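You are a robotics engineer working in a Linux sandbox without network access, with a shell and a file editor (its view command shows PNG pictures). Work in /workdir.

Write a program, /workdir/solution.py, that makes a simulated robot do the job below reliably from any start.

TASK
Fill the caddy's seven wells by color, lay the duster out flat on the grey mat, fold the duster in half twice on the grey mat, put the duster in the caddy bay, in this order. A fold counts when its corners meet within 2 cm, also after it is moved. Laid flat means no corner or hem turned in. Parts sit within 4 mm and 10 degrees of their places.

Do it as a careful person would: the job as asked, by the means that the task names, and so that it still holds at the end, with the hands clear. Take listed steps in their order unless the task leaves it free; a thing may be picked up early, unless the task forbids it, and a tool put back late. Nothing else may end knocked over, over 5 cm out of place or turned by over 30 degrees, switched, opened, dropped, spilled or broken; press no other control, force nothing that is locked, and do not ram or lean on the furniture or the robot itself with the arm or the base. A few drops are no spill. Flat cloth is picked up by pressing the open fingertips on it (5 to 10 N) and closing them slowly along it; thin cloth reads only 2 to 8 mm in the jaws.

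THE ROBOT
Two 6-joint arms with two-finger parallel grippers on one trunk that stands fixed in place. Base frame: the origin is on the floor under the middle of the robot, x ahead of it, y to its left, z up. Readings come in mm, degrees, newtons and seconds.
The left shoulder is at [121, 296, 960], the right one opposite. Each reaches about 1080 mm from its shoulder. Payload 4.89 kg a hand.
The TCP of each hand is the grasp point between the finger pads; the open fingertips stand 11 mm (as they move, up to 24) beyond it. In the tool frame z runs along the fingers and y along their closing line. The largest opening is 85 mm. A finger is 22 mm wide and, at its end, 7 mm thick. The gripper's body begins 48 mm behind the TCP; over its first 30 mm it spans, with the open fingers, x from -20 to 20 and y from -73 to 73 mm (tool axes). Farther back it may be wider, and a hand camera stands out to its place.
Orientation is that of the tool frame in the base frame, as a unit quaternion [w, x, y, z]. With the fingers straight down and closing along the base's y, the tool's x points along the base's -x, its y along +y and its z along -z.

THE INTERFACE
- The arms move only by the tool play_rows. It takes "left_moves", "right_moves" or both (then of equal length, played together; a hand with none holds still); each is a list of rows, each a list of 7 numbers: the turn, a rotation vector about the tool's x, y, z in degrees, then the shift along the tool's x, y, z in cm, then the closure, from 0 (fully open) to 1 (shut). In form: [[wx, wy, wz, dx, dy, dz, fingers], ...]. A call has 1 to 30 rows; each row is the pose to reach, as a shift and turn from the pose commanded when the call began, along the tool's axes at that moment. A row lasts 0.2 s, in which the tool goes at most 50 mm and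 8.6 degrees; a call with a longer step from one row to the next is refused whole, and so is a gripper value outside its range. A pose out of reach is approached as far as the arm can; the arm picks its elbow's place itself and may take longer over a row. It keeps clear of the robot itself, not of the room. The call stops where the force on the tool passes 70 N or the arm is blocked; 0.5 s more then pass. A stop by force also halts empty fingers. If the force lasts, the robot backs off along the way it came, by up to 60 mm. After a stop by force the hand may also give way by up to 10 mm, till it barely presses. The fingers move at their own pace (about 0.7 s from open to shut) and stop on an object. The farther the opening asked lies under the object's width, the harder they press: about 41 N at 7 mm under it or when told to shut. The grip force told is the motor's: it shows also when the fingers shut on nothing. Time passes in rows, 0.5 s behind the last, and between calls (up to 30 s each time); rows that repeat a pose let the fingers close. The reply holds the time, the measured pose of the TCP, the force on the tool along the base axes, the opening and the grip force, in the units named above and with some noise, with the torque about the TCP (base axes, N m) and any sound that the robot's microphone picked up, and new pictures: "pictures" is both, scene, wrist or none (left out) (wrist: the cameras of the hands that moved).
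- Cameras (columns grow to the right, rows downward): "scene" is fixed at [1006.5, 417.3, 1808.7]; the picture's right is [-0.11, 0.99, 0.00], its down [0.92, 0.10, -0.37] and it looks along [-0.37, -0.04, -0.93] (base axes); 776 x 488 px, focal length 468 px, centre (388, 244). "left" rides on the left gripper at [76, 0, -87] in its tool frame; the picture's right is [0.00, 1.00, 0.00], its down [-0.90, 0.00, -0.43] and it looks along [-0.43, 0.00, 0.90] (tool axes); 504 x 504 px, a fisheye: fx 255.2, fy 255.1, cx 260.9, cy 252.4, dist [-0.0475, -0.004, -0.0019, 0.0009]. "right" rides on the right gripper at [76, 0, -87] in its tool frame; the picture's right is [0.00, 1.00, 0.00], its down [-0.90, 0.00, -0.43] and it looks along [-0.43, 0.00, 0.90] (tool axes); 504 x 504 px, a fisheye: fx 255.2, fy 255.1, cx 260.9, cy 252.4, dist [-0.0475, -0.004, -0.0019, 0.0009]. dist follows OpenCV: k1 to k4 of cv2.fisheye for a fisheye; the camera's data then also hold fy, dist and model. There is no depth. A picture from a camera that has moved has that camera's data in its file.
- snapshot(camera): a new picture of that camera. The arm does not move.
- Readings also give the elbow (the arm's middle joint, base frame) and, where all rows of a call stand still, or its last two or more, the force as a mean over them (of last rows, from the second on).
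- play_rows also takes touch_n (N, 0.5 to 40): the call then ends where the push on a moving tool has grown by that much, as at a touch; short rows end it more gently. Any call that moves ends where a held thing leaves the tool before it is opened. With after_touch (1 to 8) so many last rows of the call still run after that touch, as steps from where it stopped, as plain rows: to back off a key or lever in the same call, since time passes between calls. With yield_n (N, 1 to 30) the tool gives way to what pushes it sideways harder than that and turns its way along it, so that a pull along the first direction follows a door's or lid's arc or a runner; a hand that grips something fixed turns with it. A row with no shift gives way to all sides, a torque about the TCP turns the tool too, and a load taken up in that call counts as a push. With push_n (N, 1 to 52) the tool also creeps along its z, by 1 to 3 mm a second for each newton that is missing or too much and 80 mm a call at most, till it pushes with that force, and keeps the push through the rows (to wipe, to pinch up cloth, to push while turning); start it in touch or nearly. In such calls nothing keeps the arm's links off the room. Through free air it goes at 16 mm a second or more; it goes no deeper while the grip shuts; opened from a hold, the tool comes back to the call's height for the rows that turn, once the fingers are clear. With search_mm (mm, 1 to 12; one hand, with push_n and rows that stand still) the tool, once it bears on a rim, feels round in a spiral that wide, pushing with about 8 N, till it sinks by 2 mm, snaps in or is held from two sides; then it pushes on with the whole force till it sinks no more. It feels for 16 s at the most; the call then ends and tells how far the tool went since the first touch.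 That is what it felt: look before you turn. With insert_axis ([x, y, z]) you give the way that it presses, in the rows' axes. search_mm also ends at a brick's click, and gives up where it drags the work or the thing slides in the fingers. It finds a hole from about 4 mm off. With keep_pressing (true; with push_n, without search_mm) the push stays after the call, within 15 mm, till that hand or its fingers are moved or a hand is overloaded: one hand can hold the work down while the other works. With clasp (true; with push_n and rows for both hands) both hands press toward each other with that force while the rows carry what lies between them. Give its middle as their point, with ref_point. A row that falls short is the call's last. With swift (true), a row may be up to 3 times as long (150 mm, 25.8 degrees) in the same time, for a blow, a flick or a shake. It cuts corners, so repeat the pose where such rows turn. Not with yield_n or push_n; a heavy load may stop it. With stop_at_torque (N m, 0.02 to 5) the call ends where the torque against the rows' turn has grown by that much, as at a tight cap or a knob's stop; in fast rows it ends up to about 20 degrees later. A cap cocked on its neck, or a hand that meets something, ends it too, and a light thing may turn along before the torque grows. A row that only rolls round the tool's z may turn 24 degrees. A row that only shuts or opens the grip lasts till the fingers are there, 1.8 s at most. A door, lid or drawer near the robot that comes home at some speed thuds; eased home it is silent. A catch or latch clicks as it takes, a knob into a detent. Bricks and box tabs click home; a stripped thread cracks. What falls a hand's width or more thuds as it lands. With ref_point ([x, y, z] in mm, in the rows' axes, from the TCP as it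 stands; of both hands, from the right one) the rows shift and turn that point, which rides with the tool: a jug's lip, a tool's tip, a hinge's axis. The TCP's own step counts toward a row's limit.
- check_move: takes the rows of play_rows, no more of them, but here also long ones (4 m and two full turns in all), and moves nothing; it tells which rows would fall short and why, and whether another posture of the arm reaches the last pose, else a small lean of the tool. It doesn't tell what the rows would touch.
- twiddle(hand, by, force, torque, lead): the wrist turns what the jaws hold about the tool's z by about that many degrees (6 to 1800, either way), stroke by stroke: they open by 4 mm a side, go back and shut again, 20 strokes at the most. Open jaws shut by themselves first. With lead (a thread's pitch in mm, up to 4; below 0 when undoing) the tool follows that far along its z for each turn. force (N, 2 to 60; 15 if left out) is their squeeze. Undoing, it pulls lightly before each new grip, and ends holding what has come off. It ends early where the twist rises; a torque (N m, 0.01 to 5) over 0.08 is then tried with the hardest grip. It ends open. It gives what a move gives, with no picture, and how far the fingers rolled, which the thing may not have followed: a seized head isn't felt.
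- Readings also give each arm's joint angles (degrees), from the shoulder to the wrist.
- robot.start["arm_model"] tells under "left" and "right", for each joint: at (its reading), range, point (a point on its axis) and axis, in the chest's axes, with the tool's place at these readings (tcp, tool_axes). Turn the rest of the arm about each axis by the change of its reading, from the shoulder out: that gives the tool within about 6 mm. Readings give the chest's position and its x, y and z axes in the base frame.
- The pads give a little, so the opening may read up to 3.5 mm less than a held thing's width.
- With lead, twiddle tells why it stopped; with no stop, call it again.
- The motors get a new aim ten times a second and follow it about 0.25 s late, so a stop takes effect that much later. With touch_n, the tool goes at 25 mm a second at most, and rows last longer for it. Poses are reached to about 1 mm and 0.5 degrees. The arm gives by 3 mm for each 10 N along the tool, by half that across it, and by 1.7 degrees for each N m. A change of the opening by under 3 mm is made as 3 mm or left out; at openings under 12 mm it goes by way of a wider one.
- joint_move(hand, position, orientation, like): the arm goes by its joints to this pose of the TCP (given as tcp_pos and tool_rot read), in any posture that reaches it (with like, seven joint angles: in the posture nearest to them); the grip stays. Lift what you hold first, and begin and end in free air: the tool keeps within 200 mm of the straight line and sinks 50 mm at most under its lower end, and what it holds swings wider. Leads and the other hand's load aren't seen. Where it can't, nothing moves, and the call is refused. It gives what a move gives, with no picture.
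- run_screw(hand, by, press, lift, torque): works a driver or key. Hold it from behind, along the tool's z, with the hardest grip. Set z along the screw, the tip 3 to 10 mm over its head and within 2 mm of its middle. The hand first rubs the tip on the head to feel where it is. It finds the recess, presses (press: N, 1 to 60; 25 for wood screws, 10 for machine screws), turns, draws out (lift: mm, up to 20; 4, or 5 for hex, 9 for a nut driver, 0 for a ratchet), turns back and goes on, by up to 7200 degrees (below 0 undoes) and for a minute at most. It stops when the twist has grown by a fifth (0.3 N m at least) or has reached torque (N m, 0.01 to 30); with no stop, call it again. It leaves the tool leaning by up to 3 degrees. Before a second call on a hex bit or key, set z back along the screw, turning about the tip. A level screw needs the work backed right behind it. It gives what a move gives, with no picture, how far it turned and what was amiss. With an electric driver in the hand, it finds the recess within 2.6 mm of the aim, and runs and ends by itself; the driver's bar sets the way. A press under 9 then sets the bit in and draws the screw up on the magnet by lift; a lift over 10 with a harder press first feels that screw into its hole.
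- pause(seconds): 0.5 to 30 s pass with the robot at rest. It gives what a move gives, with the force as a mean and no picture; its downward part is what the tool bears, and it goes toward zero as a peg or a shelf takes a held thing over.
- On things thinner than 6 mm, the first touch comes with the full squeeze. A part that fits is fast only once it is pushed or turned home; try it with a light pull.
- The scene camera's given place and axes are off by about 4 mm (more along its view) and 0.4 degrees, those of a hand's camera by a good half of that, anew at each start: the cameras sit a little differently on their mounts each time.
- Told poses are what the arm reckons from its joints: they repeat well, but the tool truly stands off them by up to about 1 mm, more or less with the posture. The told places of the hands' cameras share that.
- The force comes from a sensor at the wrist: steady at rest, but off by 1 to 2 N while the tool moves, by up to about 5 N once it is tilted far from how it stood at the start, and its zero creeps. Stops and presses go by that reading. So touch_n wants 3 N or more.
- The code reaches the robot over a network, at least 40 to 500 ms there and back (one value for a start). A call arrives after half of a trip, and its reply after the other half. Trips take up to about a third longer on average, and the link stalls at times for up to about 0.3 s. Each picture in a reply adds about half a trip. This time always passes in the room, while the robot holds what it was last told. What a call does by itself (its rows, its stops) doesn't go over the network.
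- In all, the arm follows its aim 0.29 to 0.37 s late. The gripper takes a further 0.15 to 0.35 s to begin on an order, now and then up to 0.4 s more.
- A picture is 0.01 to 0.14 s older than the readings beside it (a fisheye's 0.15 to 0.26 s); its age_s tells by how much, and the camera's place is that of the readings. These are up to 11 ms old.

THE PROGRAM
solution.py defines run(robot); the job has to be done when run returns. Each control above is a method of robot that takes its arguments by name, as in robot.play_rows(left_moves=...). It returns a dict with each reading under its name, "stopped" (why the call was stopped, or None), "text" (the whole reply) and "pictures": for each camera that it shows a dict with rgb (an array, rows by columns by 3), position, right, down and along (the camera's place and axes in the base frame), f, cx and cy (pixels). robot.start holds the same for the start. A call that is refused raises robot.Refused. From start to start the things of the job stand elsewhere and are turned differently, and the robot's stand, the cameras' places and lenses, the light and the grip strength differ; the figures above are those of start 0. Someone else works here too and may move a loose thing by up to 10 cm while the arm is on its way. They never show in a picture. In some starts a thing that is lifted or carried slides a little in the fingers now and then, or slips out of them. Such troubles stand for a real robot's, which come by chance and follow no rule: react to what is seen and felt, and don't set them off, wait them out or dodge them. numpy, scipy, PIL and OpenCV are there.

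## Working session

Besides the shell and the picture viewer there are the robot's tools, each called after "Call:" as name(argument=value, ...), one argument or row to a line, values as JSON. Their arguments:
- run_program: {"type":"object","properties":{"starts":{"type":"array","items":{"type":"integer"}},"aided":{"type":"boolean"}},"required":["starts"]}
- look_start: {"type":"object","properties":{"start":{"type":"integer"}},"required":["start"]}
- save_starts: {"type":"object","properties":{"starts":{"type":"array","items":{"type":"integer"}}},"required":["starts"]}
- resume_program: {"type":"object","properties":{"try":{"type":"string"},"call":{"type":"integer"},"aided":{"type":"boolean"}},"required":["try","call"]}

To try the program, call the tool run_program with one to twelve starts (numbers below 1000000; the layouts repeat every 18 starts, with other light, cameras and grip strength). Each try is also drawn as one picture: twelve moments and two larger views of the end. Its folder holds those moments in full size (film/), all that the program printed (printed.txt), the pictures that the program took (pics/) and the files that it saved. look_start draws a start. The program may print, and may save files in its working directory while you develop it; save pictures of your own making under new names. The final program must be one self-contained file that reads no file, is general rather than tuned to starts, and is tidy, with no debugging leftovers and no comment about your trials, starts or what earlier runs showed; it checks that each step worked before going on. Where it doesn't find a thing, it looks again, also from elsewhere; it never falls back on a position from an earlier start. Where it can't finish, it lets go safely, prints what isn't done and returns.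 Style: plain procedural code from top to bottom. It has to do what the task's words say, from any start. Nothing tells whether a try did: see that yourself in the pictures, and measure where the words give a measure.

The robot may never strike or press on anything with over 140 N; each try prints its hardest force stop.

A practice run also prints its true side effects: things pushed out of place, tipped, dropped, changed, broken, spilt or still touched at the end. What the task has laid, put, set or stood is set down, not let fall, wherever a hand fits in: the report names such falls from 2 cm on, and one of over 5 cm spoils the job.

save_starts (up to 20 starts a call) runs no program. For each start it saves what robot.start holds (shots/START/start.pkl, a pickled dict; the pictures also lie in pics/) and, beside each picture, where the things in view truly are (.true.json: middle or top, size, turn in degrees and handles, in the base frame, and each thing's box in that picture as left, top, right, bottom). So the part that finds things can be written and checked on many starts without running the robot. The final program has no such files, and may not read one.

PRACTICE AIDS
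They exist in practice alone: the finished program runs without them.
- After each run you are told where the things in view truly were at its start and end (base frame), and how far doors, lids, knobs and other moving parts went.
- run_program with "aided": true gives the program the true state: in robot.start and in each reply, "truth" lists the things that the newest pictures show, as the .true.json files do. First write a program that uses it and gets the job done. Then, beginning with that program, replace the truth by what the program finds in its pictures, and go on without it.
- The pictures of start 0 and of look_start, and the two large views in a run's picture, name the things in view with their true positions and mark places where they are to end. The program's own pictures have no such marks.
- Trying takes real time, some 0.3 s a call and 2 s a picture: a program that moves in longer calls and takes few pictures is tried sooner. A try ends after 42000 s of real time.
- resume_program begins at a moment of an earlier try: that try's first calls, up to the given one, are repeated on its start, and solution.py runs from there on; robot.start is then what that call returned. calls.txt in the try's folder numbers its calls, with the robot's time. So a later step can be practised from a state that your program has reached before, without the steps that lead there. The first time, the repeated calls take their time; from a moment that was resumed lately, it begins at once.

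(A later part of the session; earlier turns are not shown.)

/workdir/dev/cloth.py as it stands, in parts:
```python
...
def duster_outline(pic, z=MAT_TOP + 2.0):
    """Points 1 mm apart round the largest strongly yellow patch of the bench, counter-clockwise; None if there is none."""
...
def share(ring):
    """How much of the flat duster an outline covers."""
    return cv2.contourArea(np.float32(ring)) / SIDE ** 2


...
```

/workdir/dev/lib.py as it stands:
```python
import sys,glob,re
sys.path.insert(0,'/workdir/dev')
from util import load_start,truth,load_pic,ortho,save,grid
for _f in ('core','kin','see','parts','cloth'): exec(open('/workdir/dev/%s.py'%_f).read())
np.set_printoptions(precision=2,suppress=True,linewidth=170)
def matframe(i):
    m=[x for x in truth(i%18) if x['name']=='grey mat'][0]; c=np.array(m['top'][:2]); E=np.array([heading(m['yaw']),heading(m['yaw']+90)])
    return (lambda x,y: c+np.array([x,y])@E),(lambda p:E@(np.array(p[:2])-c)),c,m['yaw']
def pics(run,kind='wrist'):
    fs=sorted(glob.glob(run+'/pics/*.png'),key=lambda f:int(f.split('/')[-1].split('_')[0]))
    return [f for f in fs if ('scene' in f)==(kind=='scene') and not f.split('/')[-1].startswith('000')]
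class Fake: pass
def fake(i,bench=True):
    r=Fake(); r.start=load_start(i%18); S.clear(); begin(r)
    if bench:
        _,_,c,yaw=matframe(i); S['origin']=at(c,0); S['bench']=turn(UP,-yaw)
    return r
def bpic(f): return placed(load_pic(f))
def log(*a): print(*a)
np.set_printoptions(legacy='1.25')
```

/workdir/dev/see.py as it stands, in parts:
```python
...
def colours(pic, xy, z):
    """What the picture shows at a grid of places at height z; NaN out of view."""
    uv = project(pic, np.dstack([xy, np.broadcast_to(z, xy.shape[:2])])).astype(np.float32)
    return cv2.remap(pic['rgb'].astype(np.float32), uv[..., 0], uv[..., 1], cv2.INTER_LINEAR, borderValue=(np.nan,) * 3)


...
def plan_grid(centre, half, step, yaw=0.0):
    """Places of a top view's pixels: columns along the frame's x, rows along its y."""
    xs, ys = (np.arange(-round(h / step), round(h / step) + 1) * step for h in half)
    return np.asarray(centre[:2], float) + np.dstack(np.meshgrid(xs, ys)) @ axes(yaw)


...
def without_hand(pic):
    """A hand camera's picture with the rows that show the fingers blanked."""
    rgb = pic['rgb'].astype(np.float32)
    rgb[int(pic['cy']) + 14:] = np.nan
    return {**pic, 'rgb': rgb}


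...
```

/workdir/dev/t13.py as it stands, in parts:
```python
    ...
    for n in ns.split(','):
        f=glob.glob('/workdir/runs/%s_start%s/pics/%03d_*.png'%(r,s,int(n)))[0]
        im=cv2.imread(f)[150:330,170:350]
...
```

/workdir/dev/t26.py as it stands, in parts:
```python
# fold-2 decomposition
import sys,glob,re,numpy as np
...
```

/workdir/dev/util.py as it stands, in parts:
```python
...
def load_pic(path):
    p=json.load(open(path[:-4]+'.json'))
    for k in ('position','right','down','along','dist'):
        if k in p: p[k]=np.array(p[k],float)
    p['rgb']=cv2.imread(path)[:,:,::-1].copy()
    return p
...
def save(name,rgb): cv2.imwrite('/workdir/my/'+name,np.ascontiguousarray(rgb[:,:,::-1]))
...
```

Call:
run_program(
  starts=[174,175,176,177,178,179,180,181,182,183,184,185],
  aided=true,
)

```text
start 174: the program ran to its end; ended at 319 s after 120 calls; force stops 0; side effects: none; picture: runs/152_start174/film.png
truly, at the start (base frame, mm): paint pot middle [1041.0, -430.0, 746.0], turned -14.0 degrees; paint pot middle [967.0, -417.0, 746.0], turned 100.0 degrees; paint pot middle [966.0, -337.0, 746.0], turned -107.0 degrees; wax stick middle [985.0, -276.0, 745.0], turned -5.0 degrees; wax stick middle [842.0, -351.0, 745.0], turned -118.0 degrees; wax stick middle [900.0, -353.0, 745.0], turned 67.0 degrees; wax stick middle [842.0, -272.0, 745.0], turned -175.0 degrees; duster middle [660.0, -335.0, 734.0], its own corners [[606.0, -266.0, 721.0], [552.0, -324.0, 721.0], [777.0, -352.0, 722.0], [774.0, -263.0, 722.0]], 36% lying open; grey mat top [798.0, -25.0, 722.0], turned -90.0 degrees; caddy bay top [686.0, -533.0, 726.0], turned -90.0 degrees; touch-up caddy middle [748.0, -533.0, 738.0], turned -90.0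 degrees; work shorts middle [768.0, 329.0, 746.0], its own corners (two of the hem, then the upper outer ends) [[845.0, 302.0, 721.0], [668.0, 293.0, 721.0], [779.0, 334.0, 741.0], [789.0, 304.0, 748.0]], the middle of its top edge [840.0, 289.0, 744.0], 21% lying open
truly, at the end (base frame, mm): paint pot middle [1041.0, -430.0, 746.0], turned -14.0 degrees; paint pot middle [967.0, -417.0, 746.0], turned 100.0 degrees; paint pot middle [966.0, -337.0, 746.0], turned -107.0 degrees; wax stick middle [985.0, -276.0, 745.0], turned -5.0 degrees; wax stick middle [842.0, -351.0, 745.0], turned -118.0 degrees; wax stick middle [900.0, -353.0, 745.0], turned 67.0 degrees; wax stick middle [842.0, -272.0, 745.0], turned -175.0 degrees; duster middle [689.0, -534.0, 730.0], its own corners [[778.0, -482.0, 727.0], [743.0, -462.0, 727.0], [759.0, -466.0, 727.0], [762.0, -461.0, 727.0]], 27% lying open; grey mat top [798.0, -25.0, 722.0], turned -90.0 degrees; caddy bay top [686.0, -533.0, 726.0], turned -90.0 degrees; touch-up caddy middle [748.0, -533.0, 738.0], turned -90.0 degrees

start 175: the program ran to its end; ended at 475 s after 185 calls; force stops 0; side effects: none; picture: runs/152_start175/film.png
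truly, at the start (base frame, mm): paint pot middle [918.0, 485.0, 746.0], turned 63.0 degrees; paint pot middle [1021.0, 385.0, 746.0], turned 161.0 degrees; paint pot middle [913.0, 379.0, 746.0], turned 136.0 degrees; wax stick middle [815.0, 363.0, 745.0], turned -50.0 degrees; wax stick middle [863.0, 449.0, 745.0], turned 92.0 degrees; wax stick middle [769.0, 385.0, 745.0], turned -51.0 degrees; wax stick middle [809.0, 424.0, 745.0], turned -178.0 degrees; duster middle [693.0, 235.0, 735.0], its own corners [[622.0, 258.0, 721.0], [614.0, 168.0, 720.0], [805.0, 282.0, 722.0], [725.0, 358.0, 722.0]], 35% lying open; grey mat top [582.0, 547.0, 722.0], turned -45.0 degrees; caddy bay top [862.0, 108.0, 726.0], turned -45.0 degrees; work shorts middle [310.0, 776.0, 746.0], its own corners (two of the hem, then the upper outer ends) [[384.0, 811.0, 721.0], [265.0, 680.0, 721.0], [314.0, 787.0, 741.0], [342.0, 773.0, 748.0]], the middle of its top edge [389.0, 798.0, 744.0], 21% lying open
truly, at the end (base frame, mm): paint pot middle [918.0, 485.0, 746.0], turned 63.0 degrees; paint pot middle [1021.0, 385.0, 746.0], turned 161.0 degrees; paint pot middle [913.0, 379.0, 746.0], turned 136.0 degrees; wax stick middle [815.0, 363.0, 745.0], turned -50.0 degrees; wax stick middle [863.0, 449.0, 745.0], turned 92.0 degrees; wax stick middle [769.0, 385.0, 745.0], turned -51.0 degrees; wax stick middle [809.0, 424.0, 745.0], turned -178.0 degrees; duster middle [864.0, 104.0, 729.0], its own corners [[864.0, 203.0, 739.0], [862.0, 197.0, 744.0], [871.0, 201.0, 728.0], [859.0, 192.0, 727.0]], 26% lying open; grey mat top [582.0, 547.0, 722.0], turned -45.0 degrees; caddy bay top [862.0, 108.0, 726.0], turned -45.0 degrees; touch-up caddy middle [906.0, 152.0, 738.0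], turned -45.0 degrees

start 176: the program ran to its end; ended at 691 s after 266 calls; force stops 0; side effects: none; picture: runs/152_start176/film.png
truly, at the start (base frame, mm): paint pot middle [988.0, -287.0, 746.0], turned 8.0 degrees; paint pot middle [1055.0, -306.0, 746.0], turned -9.0 degrees; paint pot middle [923.0, -250.0, 746.0], turned -110.0 degrees; wax stick middle [827.0, -295.0, 745.0], turned -34.0 degrees; wax stick middle [942.0, -407.0, 745.0], turned 156.0 degrees; wax stick middle [900.0, -335.0, 745.0], turned -41.0 degrees; wax stick middle [866.0, -264.0, 745.0], turned -91.0 degrees; duster middle [675.0, -315.0, 734.0], its own corners [[666.0, -255.0, 721.0], [585.0, -308.0, 720.0], [796.0, -339.0, 721.0], [762.0, -219.0, 725.0]], 34% lying open; grey mat top [798.0, -25.0, 722.0], turned -90.0 degrees; caddy bay top [686.0, -533.0, 726.0], turned -90.0 degrees; touch-up caddy middle [748.0, -533.0, 738.0], turned -90.0 degrees
truly, at the end (base frame, mm): paint pot middle [988.0, -287.0, 746.0], turned 8.0 degrees; paint pot middle [1055.0, -306.0, 746.0], turned -9.0 degrees; paint pot middle [923.0, -250.0, 746.0], turned -110.0 degrees; wax stick middle [827.0, -295.0, 745.0], turned -34.0 degrees; wax stick middle [942.0, -407.0, 745.0], turned 156.0 degrees; wax stick middle [900.0, -335.0, 745.0], turned -41.0 degrees; wax stick middle [866.0, -264.0, 745.0], turned -91.0 degrees; duster middle [637.0, -62.0, 733.0], its own corners [[595.0, 16.0, 723.0], [609.0, 10.0, 726.0], [587.0, -3.0, 723.0], [605.0, 9.0, 724.0]], 21% lying open; grey mat top [798.0, -25.0, 722.0], turned -90.0 degrees; caddy bay top [686.0, -533.0, 726.0], turned -90.0 degrees; work shorts middle [768.0, 330.0, 746.0], its own corners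 (two of the hem, then the upper outer ends) [[845.0, 302.0, 721.0], [668.0, 294.0, 721.0], [779.0, 334.0, 741.0], [789.0, 305.0, 748.0]], the middle of its top edge [840.0, 289.0, 744.0], 21% lying open

start 177: the program ran to its end; ended at 390 s after 151 calls; force stops 0; side effects: none; picture: runs/152_start177/film.png
truly, at the start (base frame, mm): paint pot middle [890.0, -378.0, 746.0], turned -28.0 degrees; paint pot middle [978.0, -368.0, 746.0], turned 137.0 degrees; paint pot middle [961.0, -300.0, 746.0], turned 168.0 degrees; wax stick middle [1068.0, -219.0, 745.0], turned 138.0 degrees; wax stick middle [936.0, -242.0, 745.0], turned -168.0 degrees; wax stick middle [1013.0, -471.0, 745.0], turned -151.0 degrees; wax stick middle [836.0, -300.0, 745.0], turned -41.0 degrees; duster middle [681.0, -345.0, 735.0], its own corners [[651.0, -284.0, 721.0], [570.0, -345.0, 721.0], [791.0, -365.0, 721.0], [773.0, -251.0, 722.0]], 35% lying open; grey mat top [798.0, -25.0, 722.0], turned -90.0 degrees; caddy bay top [686.0, -533.0, 726.0], turned -90.0 degrees; touch-up caddy middle [748.0, -533.0, 738.0], turned -90.0 degrees; work shorts middle [768.0, 330.0, 746.0], its own corners (two of the hem, then the upper outer ends) [[845.0, 302.0, 721.0], [668.0, 294.0, 721.0], [779.0, 334.0, 741.0], [789.0, 305.0, 748.0]], the middle of its top edge [840.0, 289.0, 744.0], 21% lying open
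truly, at the end (base frame, mm): paint pot middle [890.0, -378.0, 746.0], turned -28.0 degrees; paint pot middle [978.0, -368.0, 746.0], turned 137.0 degrees; paint pot middle [961.0, -300.0, 746.0], turned 168.0 degrees; wax stick middle [1068.0, -219.0, 745.0], turned 138.0 degrees; wax stick middle [936.0, -242.0, 745.0], turned -168.0 degrees; wax stick middle [1013.0, -471.0, 745.0], turned -151.0 degrees; wax stick middle [836.0, -300.0, 745.0], turned -41.0 degrees; duster middle [684.0, -540.0, 729.0], its own corners [[759.0, -476.0, 747.0], [741.0, -488.0, 729.0], [750.0, -470.0, 727.0], [751.0, -472.0, 727.0]], 26% lying open; grey mat top [798.0, -25.0, 722.0], turned -90.0 degrees; caddy bay top [686.0, -533.0, 726.0], turned -90.0 degrees; touch-up caddy middle [748.0, -533.0, 738.0], turned -90.0 degrees

start 178: the program ran to its end; ended at 523 s after 179 calls; force stops 0; side effects: none; picture: runs/152_start178/film.png
truly, at the start (base frame, mm): paint pot middle [891.0, -264.0, 746.0], turned 147.0 degrees; paint pot middle [972.0, -308.0, 746.0], turned -97.0 degrees; paint pot middle [1021.0, -219.0, 746.0], turned 138.0 degrees; wax stick middle [950.0, -381.0, 745.0], turned -38.0 degrees; wax stick middle [960.0, -441.0, 745.0], turned 1.0 degrees; wax stick middle [875.0, -202.0, 745.0], turned -125.0 degrees; wax stick middle [955.0, -223.0, 745.0], turned -73.0 degrees; duster middle [698.0, -271.0, 735.0], its own corners [[681.0, -230.0, 721.0], [599.0, -257.0, 721.0], [819.0, -298.0, 721.0], [796.0, -195.0, 721.0]], 33% lying open; grey mat top [798.0, 25.0, 722.0], turned -90.0 degrees; caddy bay top [686.0, -483.0, 726.0], turned -90.0 degrees; touch-up caddy middle [748.0, -483.0, 738.0], turned -90.0 degrees
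truly, at the end (base frame, mm): paint pot middle [891.0, -264.0, 746.0], turned 147.0 degrees; paint pot middle [972.0, -308.0, 746.0], turned -97.0 degrees; paint pot middle [1021.0, -219.0, 746.0], turned 138.0 degrees; wax stick middle [950.0, -381.0, 745.0], turned -38.0 degrees; wax stick middle [960.0, -441.0, 745.0], turned 1.0 degrees; wax stick middle [875.0, -202.0, 745.0], turned -125.0 degrees; wax stick middle [955.0, -223.0, 745.0], turned -73.0 degrees; duster middle [689.0, -482.0, 729.0], its own corners [[761.0, -420.0, 727.0], [755.0, -415.0, 731.0], [759.0, -414.0, 732.0], [753.0, -416.0, 733.0]], 26% lying open; grey mat top [798.0, 25.0, 722.0], turned -90.0 degrees; caddy bay top [686.0, -483.0, 726.0], turned -90.0 degrees; touch-up caddy middle [748.0, -483.0, 738.0], turned -90.0 degrees

start 179: the program ran to its end; ended at 474 s after 185 calls; force stops 0; side effects: none; picture: runs/152_start179/film.png
truly, at the start (base frame, mm): paint pot middle [833.0, 389.0, 746.0], turned -99.0 degrees; paint pot middle [912.0, 368.0, 746.0], turned 2.0 degrees; paint pot middle [917.0, 500.0, 746.0], turned -123.0 degrees; wax stick middle [863.0, 464.0, 745.0], turned -153.0 degrees; wax stick middle [904.0, 440.0, 745.0], turned -104.0 degrees; wax stick middle [1037.0, 457.0, 745.0], turned 47.0 degrees; wax stick middle [991.0, 475.0, 745.0], turned 53.0 degrees; duster middle [696.0, 246.0, 734.0], its own corners [[641.0, 277.0, 721.0], [607.0, 188.0, 721.0], [794.0, 305.0, 722.0], [713.0, 374.0, 722.0]], 35% lying open; grey mat top [582.0, 547.0, 722.0], turned -45.0 degrees; caddy bay top [862.0, 108.0, 726.0], turned -45.0 degrees; work shorts middle [310.0, 776.0, 746.0], its own corners (two of the hem, then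 the upper outer ends) [[384.0, 811.0, 721.0], [265.0, 680.0, 721.0], [314.0, 787.0, 741.0], [342.0, 773.0, 748.0]], the middle of its top edge [389.0, 798.0, 744.0], 21% lying open
truly, at the end (base frame, mm): paint pot middle [833.0, 389.0, 746.0], turned -99.0 degrees; paint pot middle [912.0, 368.0, 746.0], turned 2.0 degrees; paint pot middle [917.0, 500.0, 746.0], turned -123.0 degrees; wax stick middle [863.0, 464.0, 745.0], turned -153.0 degrees; wax stick middle [904.0, 440.0, 745.0], turned -104.0 degrees; wax stick middle [1037.0, 457.0, 745.0], turned 47.0 degrees; wax stick middle [991.0, 475.0, 745.0], turned 53.0 degrees; duster middle [863.0, 105.0, 729.0], its own corners [[859.0, 206.0, 729.0], [847.0, 196.0, 731.0], [872.0, 204.0, 727.0], [866.0, 203.0, 727.0]], 26% lying open; grey mat top [582.0, 547.0, 722.0], turned -45.0 degrees; caddy bay top [862.0, 108.0, 726.0], turned -45.0 degrees; touch-up caddy middle [906.0, 152.0, 738.0], turned -45.0 degrees

start 180: the program ran to its end; ended at 340 s after 123 calls; force stops 0; side effects: none; picture: runs/152_start180/film.png
truly, at the start (base frame, mm): paint pot middle [902.0, 544.0, 746.0], turned -174.0 degrees; paint pot middle [1018.0, 430.0, 746.0], turned 88.0 degrees; paint pot middle [834.0, 450.0, 746.0], turned -53.0 degrees; wax stick middle [976.0, 555.0, 745.0], turned -111.0 degrees; wax stick middle [899.0, 426.0, 745.0], turned 79.0 degrees; wax stick middle [957.0, 597.0, 745.0], turned 116.0 degrees; wax stick middle [907.0, 341.0, 745.0], turned 9.0 degrees; duster middle [750.0, 270.0, 736.0], its own corners [[678.0, 295.0, 721.0], [650.0, 208.0, 721.0], [849.0, 327.0, 722.0], [785.0, 398.0, 722.0]], 35% lying open; grey mat top [582.0, 547.0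, 722.0], turned -45.0 degrees; caddy bay top [862.0, 108.0, 726.0], turned -45.0 degrees
truly, at the end (base frame, mm): paint pot middle [902.0, 544.0, 746.0], turned -174.0 degrees; paint pot middle [1018.0, 430.0, 746.0], turned 88.0 degrees; paint pot middle [834.0, 450.0, 746.0], turned -53.0 degrees; wax stick middle [976.0, 555.0, 745.0], turned -111.0 degrees; wax stick middle [899.0, 426.0, 745.0], turned 79.0 degrees; wax stick middle [957.0, 597.0, 745.0], turned 116.0 degrees; wax stick middle [907.0, 341.0, 745.0], turned 9.0 degrees; duster middle [866.0, 109.0, 729.0], its own corners [[866.0, 209.0, 727.0], [867.0, 209.0, 728.0], [870.0, 205.0, 727.0], [863.0, 203.0, 727.0]], 25% lying open; grey mat top [582.0, 547.0, 722.0], turned -45.0 degrees; caddy bay top [862.0, 108.0, 726.0], turned -45.0 degrees; touch-up caddy middle [906.0, 152.0, 738.0], turned -45.0 degrees

start 181: the program ran to its end; ended at 630 s after 236 calls; force stops 0; side effects: none; picture: runs/152_start181/film.png
truly, at the start (base frame, mm): paint pot middle [1038.0, -258.0, 746.0], turned 143.0 degrees; paint pot middle [924.0, -332.0, 746.0], turned -59.0 degrees; paint pot middle [851.0, -309.0, 746.0], turned 107.0 degrees; wax stick middle [900.0, -214.0, 745.0], turned -147.0 degrees; wax stick middle [949.0, -224.0, 745.0], turned -159.0 degrees; wax stick middle [1002.0, -322.0, 745.0], turned 23.0 degrees; wax stick middle [954.0, -394.0, 745.0], turned -109.0 degrees; duster middle [661.0, -273.0, 737.0], its own corners [[633.0, -238.0, 721.0], [553.0, -273.0, 721.0], [793.0, -291.0, 721.0], [759.0, -189.0, 722.0]], 32% lying open; grey mat top [798.0, 25.0, 722.0], turned -90.0 degrees; caddy bay top [686.0, -483.0, 726.0], turned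 -90.0 degrees; touch-up caddy middle [748.0, -483.0, 738.0], turned -90.0 degrees; work shorts middle [768.0, 380.0, 746.0], its own corners (two of the hem, then the upper outer ends) [[845.0, 352.0, 721.0], [668.0, 344.0, 721.0], [779.0, 384.0, 741.0], [789.0, 355.0, 748.0]], the middle of its top edge [840.0, 339.0, 744.0], 21% lying open
truly, at the end (base frame, mm): paint pot middle [1038.0, -258.0, 746.0], turned 143.0 degrees; paint pot middle [924.0, -332.0, 746.0], turned -59.0 degrees; paint pot middle [851.0, -309.0, 746.0], turned 107.0 degrees; wax stick middle [900.0, -214.0, 745.0], turned -147.0 degrees; wax stick middle [949.0, -224.0, 745.0], turned -159.0 degrees; wax stick middle [1002.0, -322.0, 745.0], turned 23.0 degrees; wax stick middle [954.0, -394.0, 745.0], turned -109.0 degrees; duster middle [690.0, -488.0, 729.0], its own corners [[755.0, -416.0, 728.0], [759.0, -419.0, 741.0], [760.0, -421.0, 727.0], [757.0, -415.0, 727.0]], 25% lying open; grey mat top [798.0, 25.0, 722.0], turned -90.0 degrees; caddy bay top [686.0, -483.0, 726.0], turned -90.0 degrees; touch-up caddy middle [748.0, -483.0, 738.0], turned -90.0 degrees

start 182: the program ran to its end; ended at 312 s after 123 calls; force stops 0; side effects: none; picture: runs/152_start182/film.png
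truly, at the start (base frame, mm): paint pot middle [976.0, 505.0, 746.0], turned -54.0 degrees; paint pot middle [882.0, 413.0, 746.0], turned -129.0 degrees; paint pot middle [1037.0, 422.0, 746.0], turned 6.0 degrees; wax stick middle [801.0, 396.0, 745.0], turned -110.0 degrees; wax stick middle [822.0, 462.0, 745.0], turned 156.0 degrees; wax stick middle [890.0, 506.0, 745.0], turned -163.0 degrees; wax stick middle [864.0, 334.0, 745.0], turned 61.0 degrees; duster middle [702.0, 249.0, 734.0], its own corners [[645.0, 282.0, 721.0], [618.0, 176.0, 721.0], [809.0, 311.0, 722.0], [704.0, 382.0, 722.0]], 36% lying open; grey mat top [582.0, 547.0, 722.0], turned -45.0 degrees; caddy bay top [862.0, 108.0, 726.0], turned -45.0 degrees
truly, at the end (base frame, mm): paint pot middle [976.0, 505.0, 746.0], turned -54.0 degrees; paint pot middle [882.0, 413.0, 746.0], turned -129.0 degrees; paint pot middle [1037.0, 422.0, 746.0], turned 6.0 degrees; wax stick middle [801.0, 396.0, 745.0], turned -110.0 degrees; wax stick middle [822.0, 462.0, 745.0], turned 156.0 degrees; wax stick middle [890.0, 506.0, 745.0], turned -163.0 degrees; wax stick middle [864.0, 334.0, 745.0], turned 61.0 degrees; duster middle [868.0, 108.0, 729.0], its own corners [[871.0, 209.0, 727.0], [868.0, 208.0, 727.0], [871.0, 203.0, 727.0], [866.0, 204.0, 727.0]], 25% lying open; grey mat top [582.0, 547.0, 722.0], turned -45.0 degrees; caddy bay top [862.0, 108.0, 726.0], turned -45.0 degrees; touch-up caddy middle [906.0, 152.0, 738.0], turned -45.0 degrees

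start 183: the program ran to its end; ended at 577 s after 202 calls; force stops 0; side effects: none; picture: runs/152_start183/film.png
truly, at the start (base frame, mm): paint pot middle [931.0, -249.0, 746.0], turned -151.0 degrees; paint pot middle [926.0, -325.0, 746.0], turned 73.0 degrees; paint pot middle [1018.0, -252.0, 746.0], turned 13.0 degrees; wax stick middle [869.0, -263.0, 745.0], turned -116.0 degrees; wax stick middle [827.0, -264.0, 745.0], turned -18.0 degrees; wax stick middle [1026.0, -364.0, 745.0], turned 45.0 degrees; wax stick middle [830.0, -346.0, 745.0], turned -105.0 degrees; duster middle [654.0, -272.0, 735.0], its own corners [[638.0, -208.0, 721.0], [557.0, -256.0, 721.0], [773.0, -309.0, 721.0], [727.0, -180.0, 722.0]], 32% lying open; grey mat top [798.0, 25.0, 722.0], turned -90.0 degrees; caddy bay top [686.0, -483.0, 726.0], turned -90.0 degrees; touch-up caddy middle [748.0, -483.0, 738.0], turned -90.0 degrees
truly, at the end (base frame, mm): paint pot middle [931.0, -249.0, 746.0], turned -151.0 degrees; paint pot middle [926.0, -325.0, 746.0], turned 73.0 degrees; paint pot middle [1018.0, -252.0, 746.0], turned 13.0 degrees; wax stick middle [869.0, -263.0, 745.0], turned -116.0 degrees; wax stick middle [827.0, -264.0, 745.0], turned -18.0 degrees; wax stick middle [1026.0, -364.0, 745.0], turned 45.0 degrees; wax stick middle [830.0, -346.0, 745.0], turned -105.0 degrees; duster middle [764.0, 29.0, 723.0], its own corners [[915.0, -110.0, 723.0], [909.0, 168.0, 734.0], [627.0, 155.0, 723.0], [621.0, -111.0, 738.0]], 97% lying open; grey mat top [798.0, 25.0, 722.0], turned -90.0 degrees; caddy bay top [686.0, -483.0, 726.0], turned -90.0 degrees; touch-up caddy middle [748.0, -483.0, 738.0], turned -90.0 degrees

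start 184: the program ran to its end; ended at 422 s after 155 calls; force stops 0; side effects: none; picture: runs/152_start184/film.png
truly, at the start (base frame, mm): paint pot middle [943.0, 476.0, 746.0], turned 171.0 degrees; paint pot middle [767.0, 414.0, 746.0], turned -110.0 degrees; paint pot middle [876.0, 512.0, 746.0], turned -42.0 degrees; wax stick middle [897.0, 418.0, 745.0], turned -79.0 degrees; wax stick middle [1024.0, 444.0, 745.0], turned -57.0 degrees; wax stick middle [818.0, 451.0, 745.0], turned 143.0 degrees; wax stick middle [993.0, 343.0, 745.0], turned 149.0 degrees; duster middle [702.0, 254.0, 734.0], its own corners [[618.0, 275.0, 721.0], [609.0, 188.0, 721.0], [796.0, 315.0, 721.0], [699.0, 380.0, 728.0]], 37% lying open; grey mat top [582.0, 547.0, 722.0], turned -45.0 degrees; caddy bay top [862.0, 108.0, 726.0], turned -45.0 degrees
truly, at the end (base frame, mm): paint pot middle [943.0, 476.0, 746.0], turned 171.0 degrees; paint pot middle [767.0, 414.0, 746.0], turned -110.0 degrees; paint pot middle [876.0, 512.0, 746.0], turned -42.0 degrees; wax stick middle [897.0, 418.0, 745.0], turned -79.0 degrees; wax stick middle [1024.0, 444.0, 745.0], turned -57.0 degrees; wax stick middle [818.0, 451.0, 745.0], turned 143.0 degrees; wax stick middle [993.0, 343.0, 745.0], turned 149.0 degrees; duster middle [560.0, 361.0, 725.0], its own corners [[459.0, 354.0, 722.0], [464.0, 363.0, 725.0], [469.0, 370.0, 724.0], [463.0, 361.0, 723.0]], 25% lying open; grey mat top [582.0, 547.0, 722.0], turned -45.0 degrees; caddy bay top [862.0, 108.0, 726.0], turned -45.0 degrees; touch-up caddy middle [906.0, 152.0, 738.0], turned -45.0 degrees

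start 185: the program ran to its end; ended at 343 s after 136 calls; force stops 0; side effects: none; picture: runs/152_start185/film.png
truly, at the start (base frame, mm): paint pot middle [936.0, 420.0, 746.0], turned 73.0 degrees; paint pot middle [863.0, 345.0, 746.0], turned -86.0 degrees; paint pot middle [847.0, 467.0, 746.0], turned -79.0 degrees; wax stick middle [1041.0, 483.0, 745.0], turned 9.0 degrees; wax stick middle [928.0, 497.0, 745.0], turned 20.0 degrees; wax stick middle [898.0, 585.0, 745.0], turned -138.0 degrees; wax stick middle [793.0, 375.0, 745.0], turned -44.0 degrees; duster middle [707.0, 240.0, 736.0], its own corners [[630.0, 251.0, 721.0], [630.0, 160.0, 721.0], [795.0, 314.0, 721.0], [693.0, 366.0, 722.0]], 36% lying open; grey mat top [582.0, 547.0, 722.0], turned -45.0 degrees; caddy bay top [862.0, 108.0, 726.0], turned -45.0 degrees
truly, at the end (base frame, mm): paint pot middle [936.0, 420.0, 746.0], turned 73.0 degrees; paint pot middle [863.0, 345.0, 746.0], turned -86.0 degrees; paint pot middle [847.0, 467.0, 746.0], turned -79.0 degrees; wax stick middle [1041.0, 483.0, 745.0], turned 9.0 degrees; wax stick middle [928.0, 497.0, 745.0], turned 20.0 degrees; wax stick middle [898.0, 585.0, 745.0], turned -138.0 degrees; wax stick middle [793.0, 375.0, 745.0], turned -44.0 degrees; duster middle [873.0, 105.0, 729.0], its own corners [[869.0, 206.0, 735.0], [868.0, 201.0, 727.0], [866.0, 204.0, 729.0], [868.0, 207.0, 730.0]], 27% lying open; grey mat top [582.0, 547.0, 722.0], turned -45.0 degrees; caddy bay top [862.0, 108.0, 726.0], turned -45.0 degrees; touch-up caddy middle [906.0, 152.0, 738.0], turned -45.0 degrees
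```

```bash
cd /workdir/dev; W=400 python3 st.py 152 | sed 's/# bench[^]]*] [-0-9.]*//; s/# bay.*\] B/B/; s/# over.*faces//'; python3 t26.py 152; grep -h true_up ../runs/152_*/log.txt | cut -c1-25 | tr '\n' ' '
```

```text
174 H # bias 25.0  36 d 73 L4.2 98(6) F 50/p31  [2.0, 2.9] 28/a38 P28/a38 # fold seen 0.5 s6.4 B27/a40
175 D # bias 28.0  35 d 70 L2.8 98(18) L2.2 99(15) L6.3 98(9) F 49/p12  [2.3, 2.1] 27/a21 P27/a21 # fold seen 1.0 s3.7 B26/a18
176 H # bias 25.0  34 d 83 L3.4 96(22) L2.7 99(19) L1.8 99(27) L2.9 96(18) L4.1 97(18) F 50/p11  [2.5, 2.5] 26/a28 P26/a28 # fold seen -0.5 s6.5 26/a33 P26/a33 # fold seen -4.0 s7.2 24/a34 P24/a34 # fold seen -7.5 s5.8
177 H # bias 25.0  35 d 70 L3.5 78 L1.9 100(6) F 51/p18  [2.9, 2.5] 27/a30 P27/a30 # fold seen 3.0 s4.8 B26/a28
178 H # bias 28.0  33 d 50 L5.8 94(15) L1.6 98(15) L2.2 97(14) F 50/p11  [2.4, 2.4] 26/a13 P26/a13 # fold seen -1.0 s7.1 B26/a10
179 D # bias 25.0  35 d 73 L5.9 97(15) L4.7 SHORT 87 L5.1 98(8) F 49/p15  [1.9, 1.9] 26/a21 P26/a21 # fold seen -1.5 s6.7 B26/a26
180 D # bias 25.0  35 d 76 L2.5 96(9) F 48/p16  [2.3, 2.9] 25/a19 P25/a19 # fold seen 2.5 s4.4 B25/a7
181 H # bias 25.0  32 d 75 L4.9 91(31) L2.3 99(23) L1.5 98(18) L2.7 93(8) L3.6 100(6) F 52/p19  [1.9, 2.9] 27/a23 P27/a23 # fold seen 2.0 s3.6 B25/a14
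182 D # bias 25.0  36 d 78 L2.5 98(7) F 50/p13  [2.3, 2.0] 26/a12 P26/a12 # fold seen 0.5 s7.9 B25/a7
183 H # bias 25.0  32 d 77 L2.4 98(26) L1.3 100(37) L1.7 97(32) L3.8 100(26) L3.5 100(36) L2.7 TROUBLE
184 D # bias 28.0  37 d 75 L2.8 99(6) F 51/p13  [2.4, 2.4] 25/a12 P25/a12 # fold seen 0.5 s10.4 25/a14 P25/a14 # fold seen -2.5 s9.9 25/a18 P25/a18 # fold seen -6.0 s10.4
185 D # bias 25.0  36 d 37 d 77 L2.5 SHORT LOST 99(5) F 50/p6  [1.9, 2.4] 27/a12 P27/a12 # fold seen 1.0 s2.9 B27/a9

174 b25.0 over [17. 20.] far 17 est +7 | t0 -2 lat -16 pairs [ 2. 10.] [36. 14.] a38 seen0.5 | s6.4 t +8 lat -0 a40
175 b28.0 over [21. 21.] far 6 est -1 | t0 +18 lat +2 pairs [2. 6.] [4. 1.] a21 seen1.0 | s3.7 t +4 lat -1 a18
176 b25.0 over [22. 17.] far 14 est +3 | t0 -5 lat -5 pairs [ 6. 10.] [18. 20.] a28 seen-0.5 | s6.5 seen-4.0 | s7.2 seen-7.5 | s5.8
177 b25.0 over [22. 16.] far 6 est -3 | t0 +1 lat +4 pairs [19. 22.] [6. 6.] a30 seen3.0 | s4.8 t -11 lat +0 a28
178 b28.0 over [23. 16.] far 5 est -5 | t0 +10 lat -1 pairs [1. 0.] [3. 0.] a13 seen-1.0 | s7.1 t +2 lat +2 a10
179 b25.0 over [22. 20.] far 7 est -6 | t0 +12 lat +6 pairs [10. 10.] [5. 3.] a21 seen-1.5 | s6.7 t +10 lat +13 a26
180 b25.0 over [19. 23.] far 10 est -4 | t0 +15 lat +2 pairs [8. 5.] [5. 1.] a19 seen2.5 | s4.4 t +4 lat -4 a7
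181 b25.0 over [25. 20.] far 7 est -5 | t0 +14 lat +7 pairs [13.  8.] [1. 1.] a23 seen2.0 | s3.6 t +0 lat +2 a14
182 b25.0 over [17. 19.] far 20 est -4 | t0 +7 lat -6 pairs [1. 3.] [8. 3.] a12 seen0.5 | s7.9 t +3 lat -4 a7
184 b28.0 over [23. 21.] far 8 est -2 | t0 +10 lat +1 pairs [3. 4.] [1. 1.] a12 seen0.5 | s10.4 seen-2.5 | s9.9 seen-6.0 | s10.4
185 b25.0 over [20. 17.] far 12 est +0 | t0 +9 lat -2 pairs [1. 1.] [3. 1.] a12 seen1.0 | s2.9 t +2 lat -4 a9
   8 true_up left 0.7 {'l   15 true_up right 0.8 {'    6 true_up right 0.84 {   13 true_up left 0.84 {'    8 true_up left 0.86 {'   15 true_up right 0.96 {    8 true_up left 0.78 {'   15 true_up right 0.83 {    9 true_up left 0.89 {'   16 true_up right 0.78 {    6 true_up right 0.81 {   13 true_up left 0.75 {'    6 true_up right 0.77 {   13 true_up left 0.99 {'    9 true_up left 0.88 {'   15 true_up right 0.73 {    6 true_up right 0.85 {   13 true_up left 0.96 {'    9 true_up left 0.92 {'   16 true_up right 0.72 {    7 true_up right 0.78 {   14 true_up left 0.84 {'    6 true_up right 0.79 {   13 true_up left 0.78 {' 
```

```bash
cd /workdir/dev; for f in ../runs/152_*/log.txt; do grep -h true_up $f | tail -1 | sed 's/array//g; s/scene.*//' | cut -c20-; done; grep "TRUE survey\|flat?\| lay \|taut\|gathered" ../runs/152_start183/log.txt | cut -c1-130; cat sv.py; python3 sv.py 4 400 152:183
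```

```text
0.8 {'left': ([-0.5,  0. ,  0. ]), 'right': ([-0.6,  0. ,  0. ]), '
.84 {'left': ([-2.6,  0. ,  0. ]), 'right': ([-1.1,  0. ,  0. ]), '
0.96 {'left': ([0.5, 0. , 0. ]), 'right': ([1.5, 0. , 0. ]), '
0.83 {'left': ([-1.1,  0. ,  0. ]), 'right': ([-0.5,  0. ,  0. ]), '
0.78 {'left': ([1.4, 0. , 0. ]), 'right': ([4.1, 0. , 0. ]), '
.75 {'left': ([-1.1,  0. ,  0. ]), 'right': ([-7.7,  0. ,  0. ]), '
.99 {'left': ([0., 0., 0.]), 'right': ([0.3, 0. , 0. ]), '
0.73 {'left': ([-2.1,  0. ,  0. ]), 'right': ([1.9, 0. , 0. ]), '
.96 {'left': ([-2.4,  0. ,  0. ]), 'right': ([-0.2,  0. ,  0. ]), '
0.72 {'left': ([-0.5,  0. ,  0. ]), 'right': ([2.8, 0. , 0. ]), '
.84 {'left': ([0.9, 0. , 0. ]), 'right': ([-8.3,  0. ,  0. ]), '
.78 {'left': ([-0.6,  0. ,  0. ]), 'right': ([0.8, 0. , 0. ]), '
  40 TRUE survey (232,-160,-1) (280,-241,-1) (334,-25,-1) (205,-71,0) top 48.0 open 0.32 pairs 136 all 222 w 0.0 0.0
  60   gathered [(7.0, 4.7)] 
  79 TRUE survey (-34,-234,-1) (181,-106,1) (27,130,1) (-161,-13,2) top 35.0 open 0.77 pairs 250 all 368 w 0.0 45.2
  79 lay 2.4 [ 180. -106.] [ 27. 128.] [ 0. -1.] True
 108   gathered [(7.2, 2.3), (8.1, 3.6)] 
 118   taut 261.0 2.3 2.1
 164 TRUE survey (150,108,6) (146,-188,1) (-135,-196,8) (-149,100,1) top 14.0 open 0.98 pairs 296 all 416 w 85.3 85.3
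 164 flat? 0.945 [294. 297. 288. 286.] [ 5.4  0.6  4.6 26.7] 19.0
 164 lay 1.3 [149. 108.] [-147.   98.] [ 0. -1.] True
 192   gathered [(7.4, 3.1), (7.4, 2.1)] 
 202   taut 262.0 2.1 2.1
 247 TRUE survey (143,-193,1) (141,100,2) (-157,94,1) (-143,-193,16) top 16.0 open 1.0 pairs 293 all 415 w 85.3 85.3
 247 flat? 0.947 [291. 304. 297. 280.] [ 1.5  4.1  5.6 37.5] 27.0
 247 lay 1.7 [139.  99.] [-155.   91.] [ 0. -1.] True
 280   gathered [(7.0, 4.7), (7.3, 2.9)] 
 289   taut 262.0 2.1 2.1
 335 TRUE survey (135,99,9) (143,-192,1) (-136,-210,14) (-159,78,1) top 14.0 open 0.97 pairs 291 all 410 w 85.3 85.3
 335 flat? 0.918 [286. 299. 287. 278.] [ 4.9  4.   5.4 32.8] 24.2
 335 lay 3.8 [134. 100.] [-156.   75.] [ 0. -1.] True
 358   gathered [(7.1, 2.1), (7.1, 2.1)] 
 366   taut 262.0 2.1 2.1
 411 TRUE survey (136,-209,1) (132,84,1) (-164,74,1) (-155,-209,17) top 17.0 open 1.0 pairs 293 all 413 w 85.3 85.3
 411 flat? 0.924 [251. 293. 317. 300.] [26.5  4.8  3.  21.2] 20.8
 411 lay 3.5 [130.  82.] [-162.   72.] [ 0. -1.] True
 438   gathered [(7.3, 2.1), (7.4, 3.6)] 
 447   taut 262.0 2.1 2.1
 491 TRUE survey (144,102,8) (142,-191,1) (-146,-195,9) (-152,100,1) top 9.0 open 1.0 pairs 295 all 414 w 84.8 85.3
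 491 flat? 0.948 [292. 300. 291. 287.] [ 2.9  5.   3.8 36.2] 25.3
 491 lay 2.7 [ 143. -189.] [143. 102.] [0. 1.] True
 520   gathered [(6.9, 2.1), (6.7, 2.1)] 
 530   taut 262.0 2.1 2.1
# sv.py cols size RUN:start:first:last ... : ortho views of scene pictures
import sys,os
from lib import *
cols,size=int(sys.argv[1]),int(sys.argv[2]); ims=[]
for a in sys.argv[3:]:
    a=[int(v) for v in a.split(':')]+[0,9999]; run='/workdir/runs/%03d_start%d'%(a[0],a[1]); fake(a[1])
    last=None
    for f in pics(run,'scene'):
        n=int(f.split('/')[-1].split('_')[0])
        if not max(a[2],4)<=n<=(a[3] if len(a)>4 and a[3] else 9999): continue
        g=plan_grid((10,-25),(245,245),490/size)[::-1]
        im=np.nan_to_num(colours(bpic(f),g,724.)).astype(np.uint8)[:size,:size].copy()
        if last is not None and np.abs(cv2.blur(im,(9,9)).astype(int)-last).max()<14: continue
        last=cv2.blur(im,(9,9)).astype(int)
        cv2.putText(im,'%d:%d'%(a[1],n),(2,14),0,0.5,(255,0,0),1); ims.append(im)
while len(ims)%cols: ims.append(ims[0]*0)
cv2.imwrite('/workdir/my/a.png',np.vstack([np.hstack(ims[i:i+cols]) for i in range(0,len(ims),cols)])[...,::-1]); print(len(ims))
8
```

View /workdir/my/a.png

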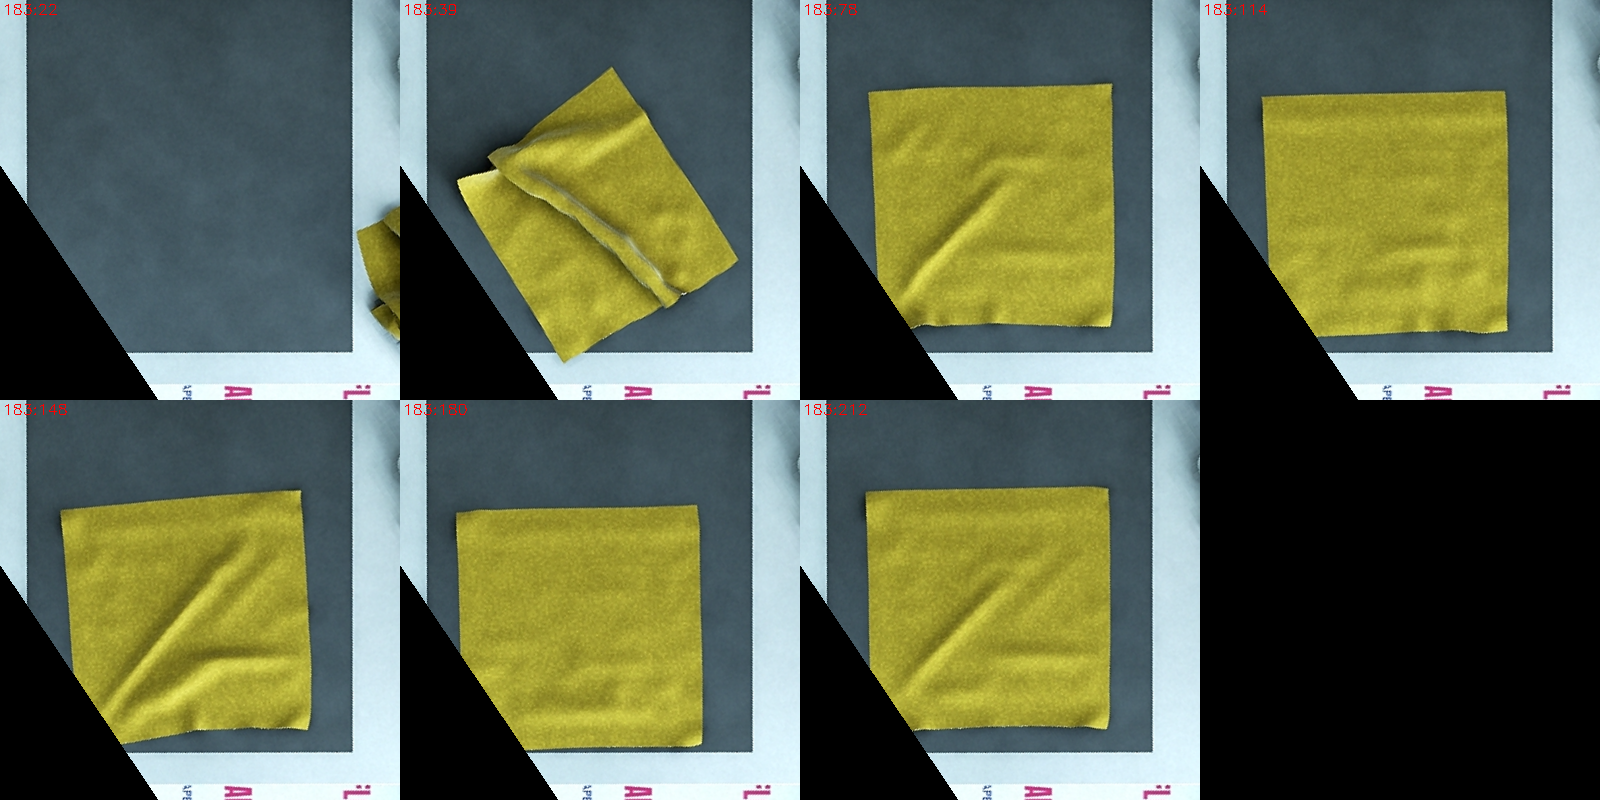

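```bash
cd /workdir/dev; python3 sv.py 6 260 152:176:60:240 152:181:60:240; cp ../my/a.png ../my/b.png; cat > t33.py <<'EOF'
from lib import *
from PIL import Image
ims=[]
for s in (179,184,182,174):
    fs=pics('/workdir/runs/152_start%d'%s)[:2]
    ims+=[cv2.resize(np.array(Image.open(f).convert('RGB'))[240:360,200:320],(200,200),interpolation=cv2.INTER_CUBIC) for f in fs]
a=np.hstack(ims); b=np.array(Image.open('/workdir/my/b.png').convert('RGB'))
Image.fromarray(np.vstack([a[:,:b.shape[1]],b])).save('/workdir/my/a.png')
EOF
python3 t33.py
```

```text
12
```

View /workdir/my/a.png

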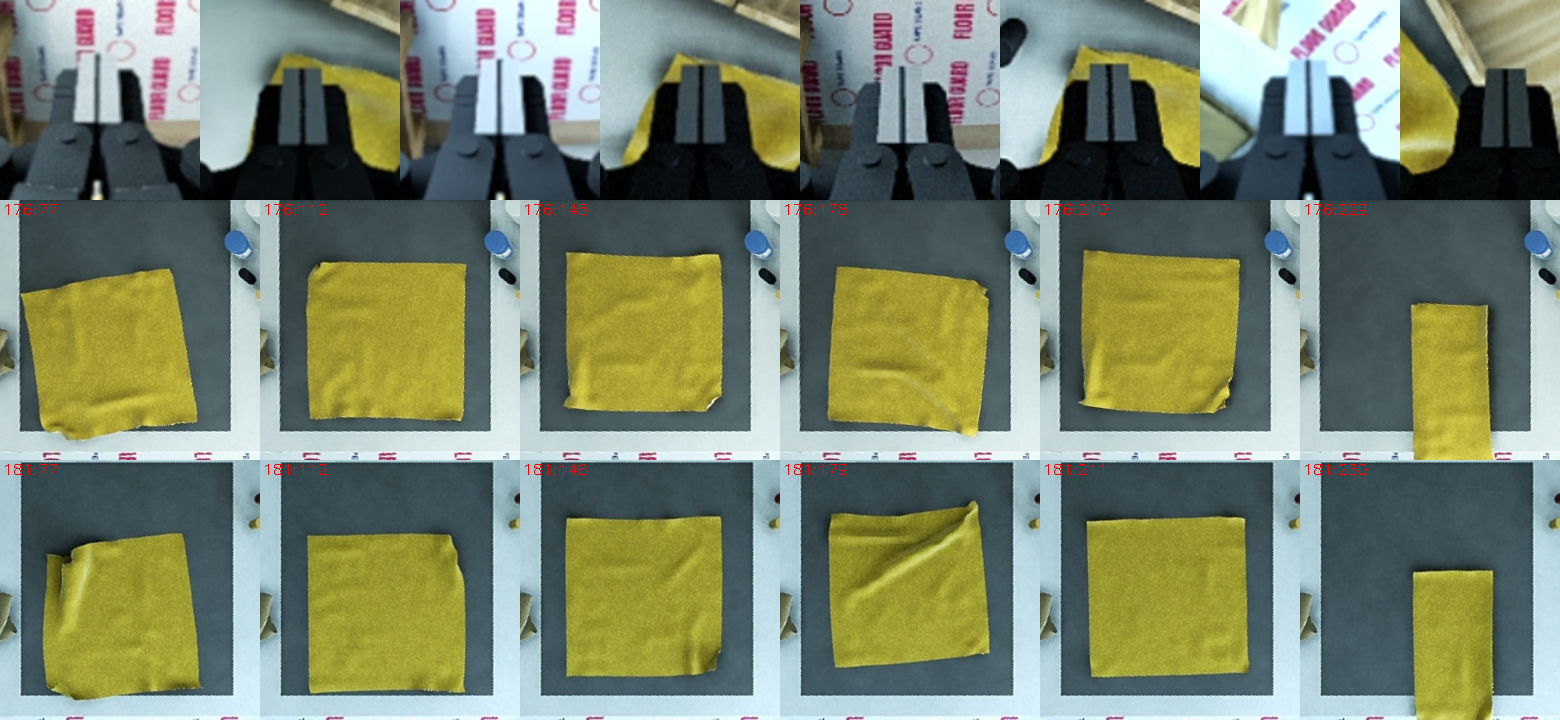

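```bash
cd /workdir/dev; cat > t34.py <<'EOF'
# t34.py RUN starts: ortho views of the close looks (flat, strip, packet, bay)
from lib import *
import pickle
from PIL import Image
rows=[]
for s in sys.argv[2:]:
    d='/workdir/runs/%s_start%s/'%(sys.argv[1],s); fake(int(s))
    fs=[f for f in pics(d) if abs(load_pic(f)['position'][2]-1100)<6 or abs(load_pic(f)['position'][2]-965)<4]
    ims=[]
    for f in fs:
        p=without_hand(bpic(f)); r=duster_outline(p)
        if r is None or share(r)<.2 or (r[:,0].mean()>220 and r[:,0].mean()<400): continue
        h=max(np.ptp(r,axis=0))/2+15
        g=plan_grid((r.max(0)+r.min(0))/2,(h,h),2*h/299)[::-1]
        im=cv2.resize(np.nan_to_num(colours(p,g,725.)).astype(np.uint8),(300,300)); cv2.putText(im,s,(2,14),0,.5,(255,0,0),1); ims.append(im)
    ims=ims[:4]
    rows.append(np.vstack(ims+[ims[0]*0]*(4-len(ims))))
Image.fromarray(np.hstack(rows)).save('/workdir/my/a.png')
EOF
python3 t34.py 152 174 177 179 181 180; for s in 174 177 179 181 180; do grep -A30 "TRUE flat" ../runs/152_start$s/log.txt | grep "TRUE" | grep -v "packet\|scooped\|hanging\|down" | head -6 | cut -c11-88 | sed "s/^/$s /; s/ top.*//"; done
```

```text
174 flat (-142,111,9) (144,118,3) (162,-178,5) (-133,-183,1)
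174 survey (-23,19,6) (7,27,6) (-15,-269,-3) (-17,-276,-2)
174 gripped (-23,12,6) (5,23,7) (-14,-269,8) (-15,-276,16)
174 back (-28,-194,1) (7,-206,3) (-15,-110,89) (-16,-112,98)
174 laid (-28,-194,1) (8,-206,3) (-24,-189,17) (-25,-195,24)
174 survey (-28,-194,1) (8,-208,1) (-25,-194,2) (-27,-204,1)
177 flat (-137,-202,2) (149,-195,10) (151,97,1) (-144,86,5)
177 survey (-21,-282,-6) (-15,-269,-17) (-21,15,1) (-24,6,6)
177 gripped (-16,-281,20) (-3,-260,-2) (-23,11,2) (-25,1,6)
177 back (-15,-115,102) (-3,-108,74) (-36,-181,3) (-42,-175,1)
177 laid (-39,-188,28) (-26,-167,7) (-37,-182,3) (-43,-175,1)
177 survey (-45,-191,13) (-26,-169,4) (-37,-182,1) (-43,-176,1)
179 flat (177,-140,5) (-105,-189,1) (-170,90,7) (117,144,1)
179 survey (73,-281,-14) (64,-272,-5) (57,18,11) (59,10,4)
179 gripped (78,-280,21) (66,-274,16) (55,10,13) (58,4,6)
179 back (58,-114,104) (46,-112,96) (45,-191,1) (50,-183,4)
179 laid (61,-200,28) (49,-194,23) (46,-190,1) (51,-188,2)
179 survey (58,-206,1) (48,-196,1) (45,-190,1) (50,-187,2)
181 flat (154,-174,6) (-139,-182,8) (-147,107,12) (146,112,17)
181 survey (-4,-281,-12) (-16,-277,3) (-23,12,12) (-22,12,1)
181 gripped (-4,-278,19) (-16,-277,19) (-19,7,12) (-19,8,1)
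181 back (-3,-113,102) (-16,-112,100) (-3,-193,1) (-1,-191,11)
181 laid (10,-201,26) (-3,-200,26) (-3,-193,1) (-1,-193,4)
181 survey (11,-212,1) (-2,-204,12) (-3,-193,1) (-2,-194,2)
180 flat (177,-151,3) (-114,-197,1) (-173,69,12) (100,134,1)
180 survey (67,-277,-14) (58,-274,-1) (60,19,9) (64,13,1)
180 gripped (69,-279,20) (60,-275,17) (57,12,9) (61,9,1)
180 back (52,-114,102) (42,-112,97) (47,-190,1) (53,-186,3)
180 laid (56,-197,27) (47,-194,24) (47,-190,1) (52,-189,2)
180 survey (55,-207,1) (47,-202,3) (47,-190,1) (52,-189,2)
```

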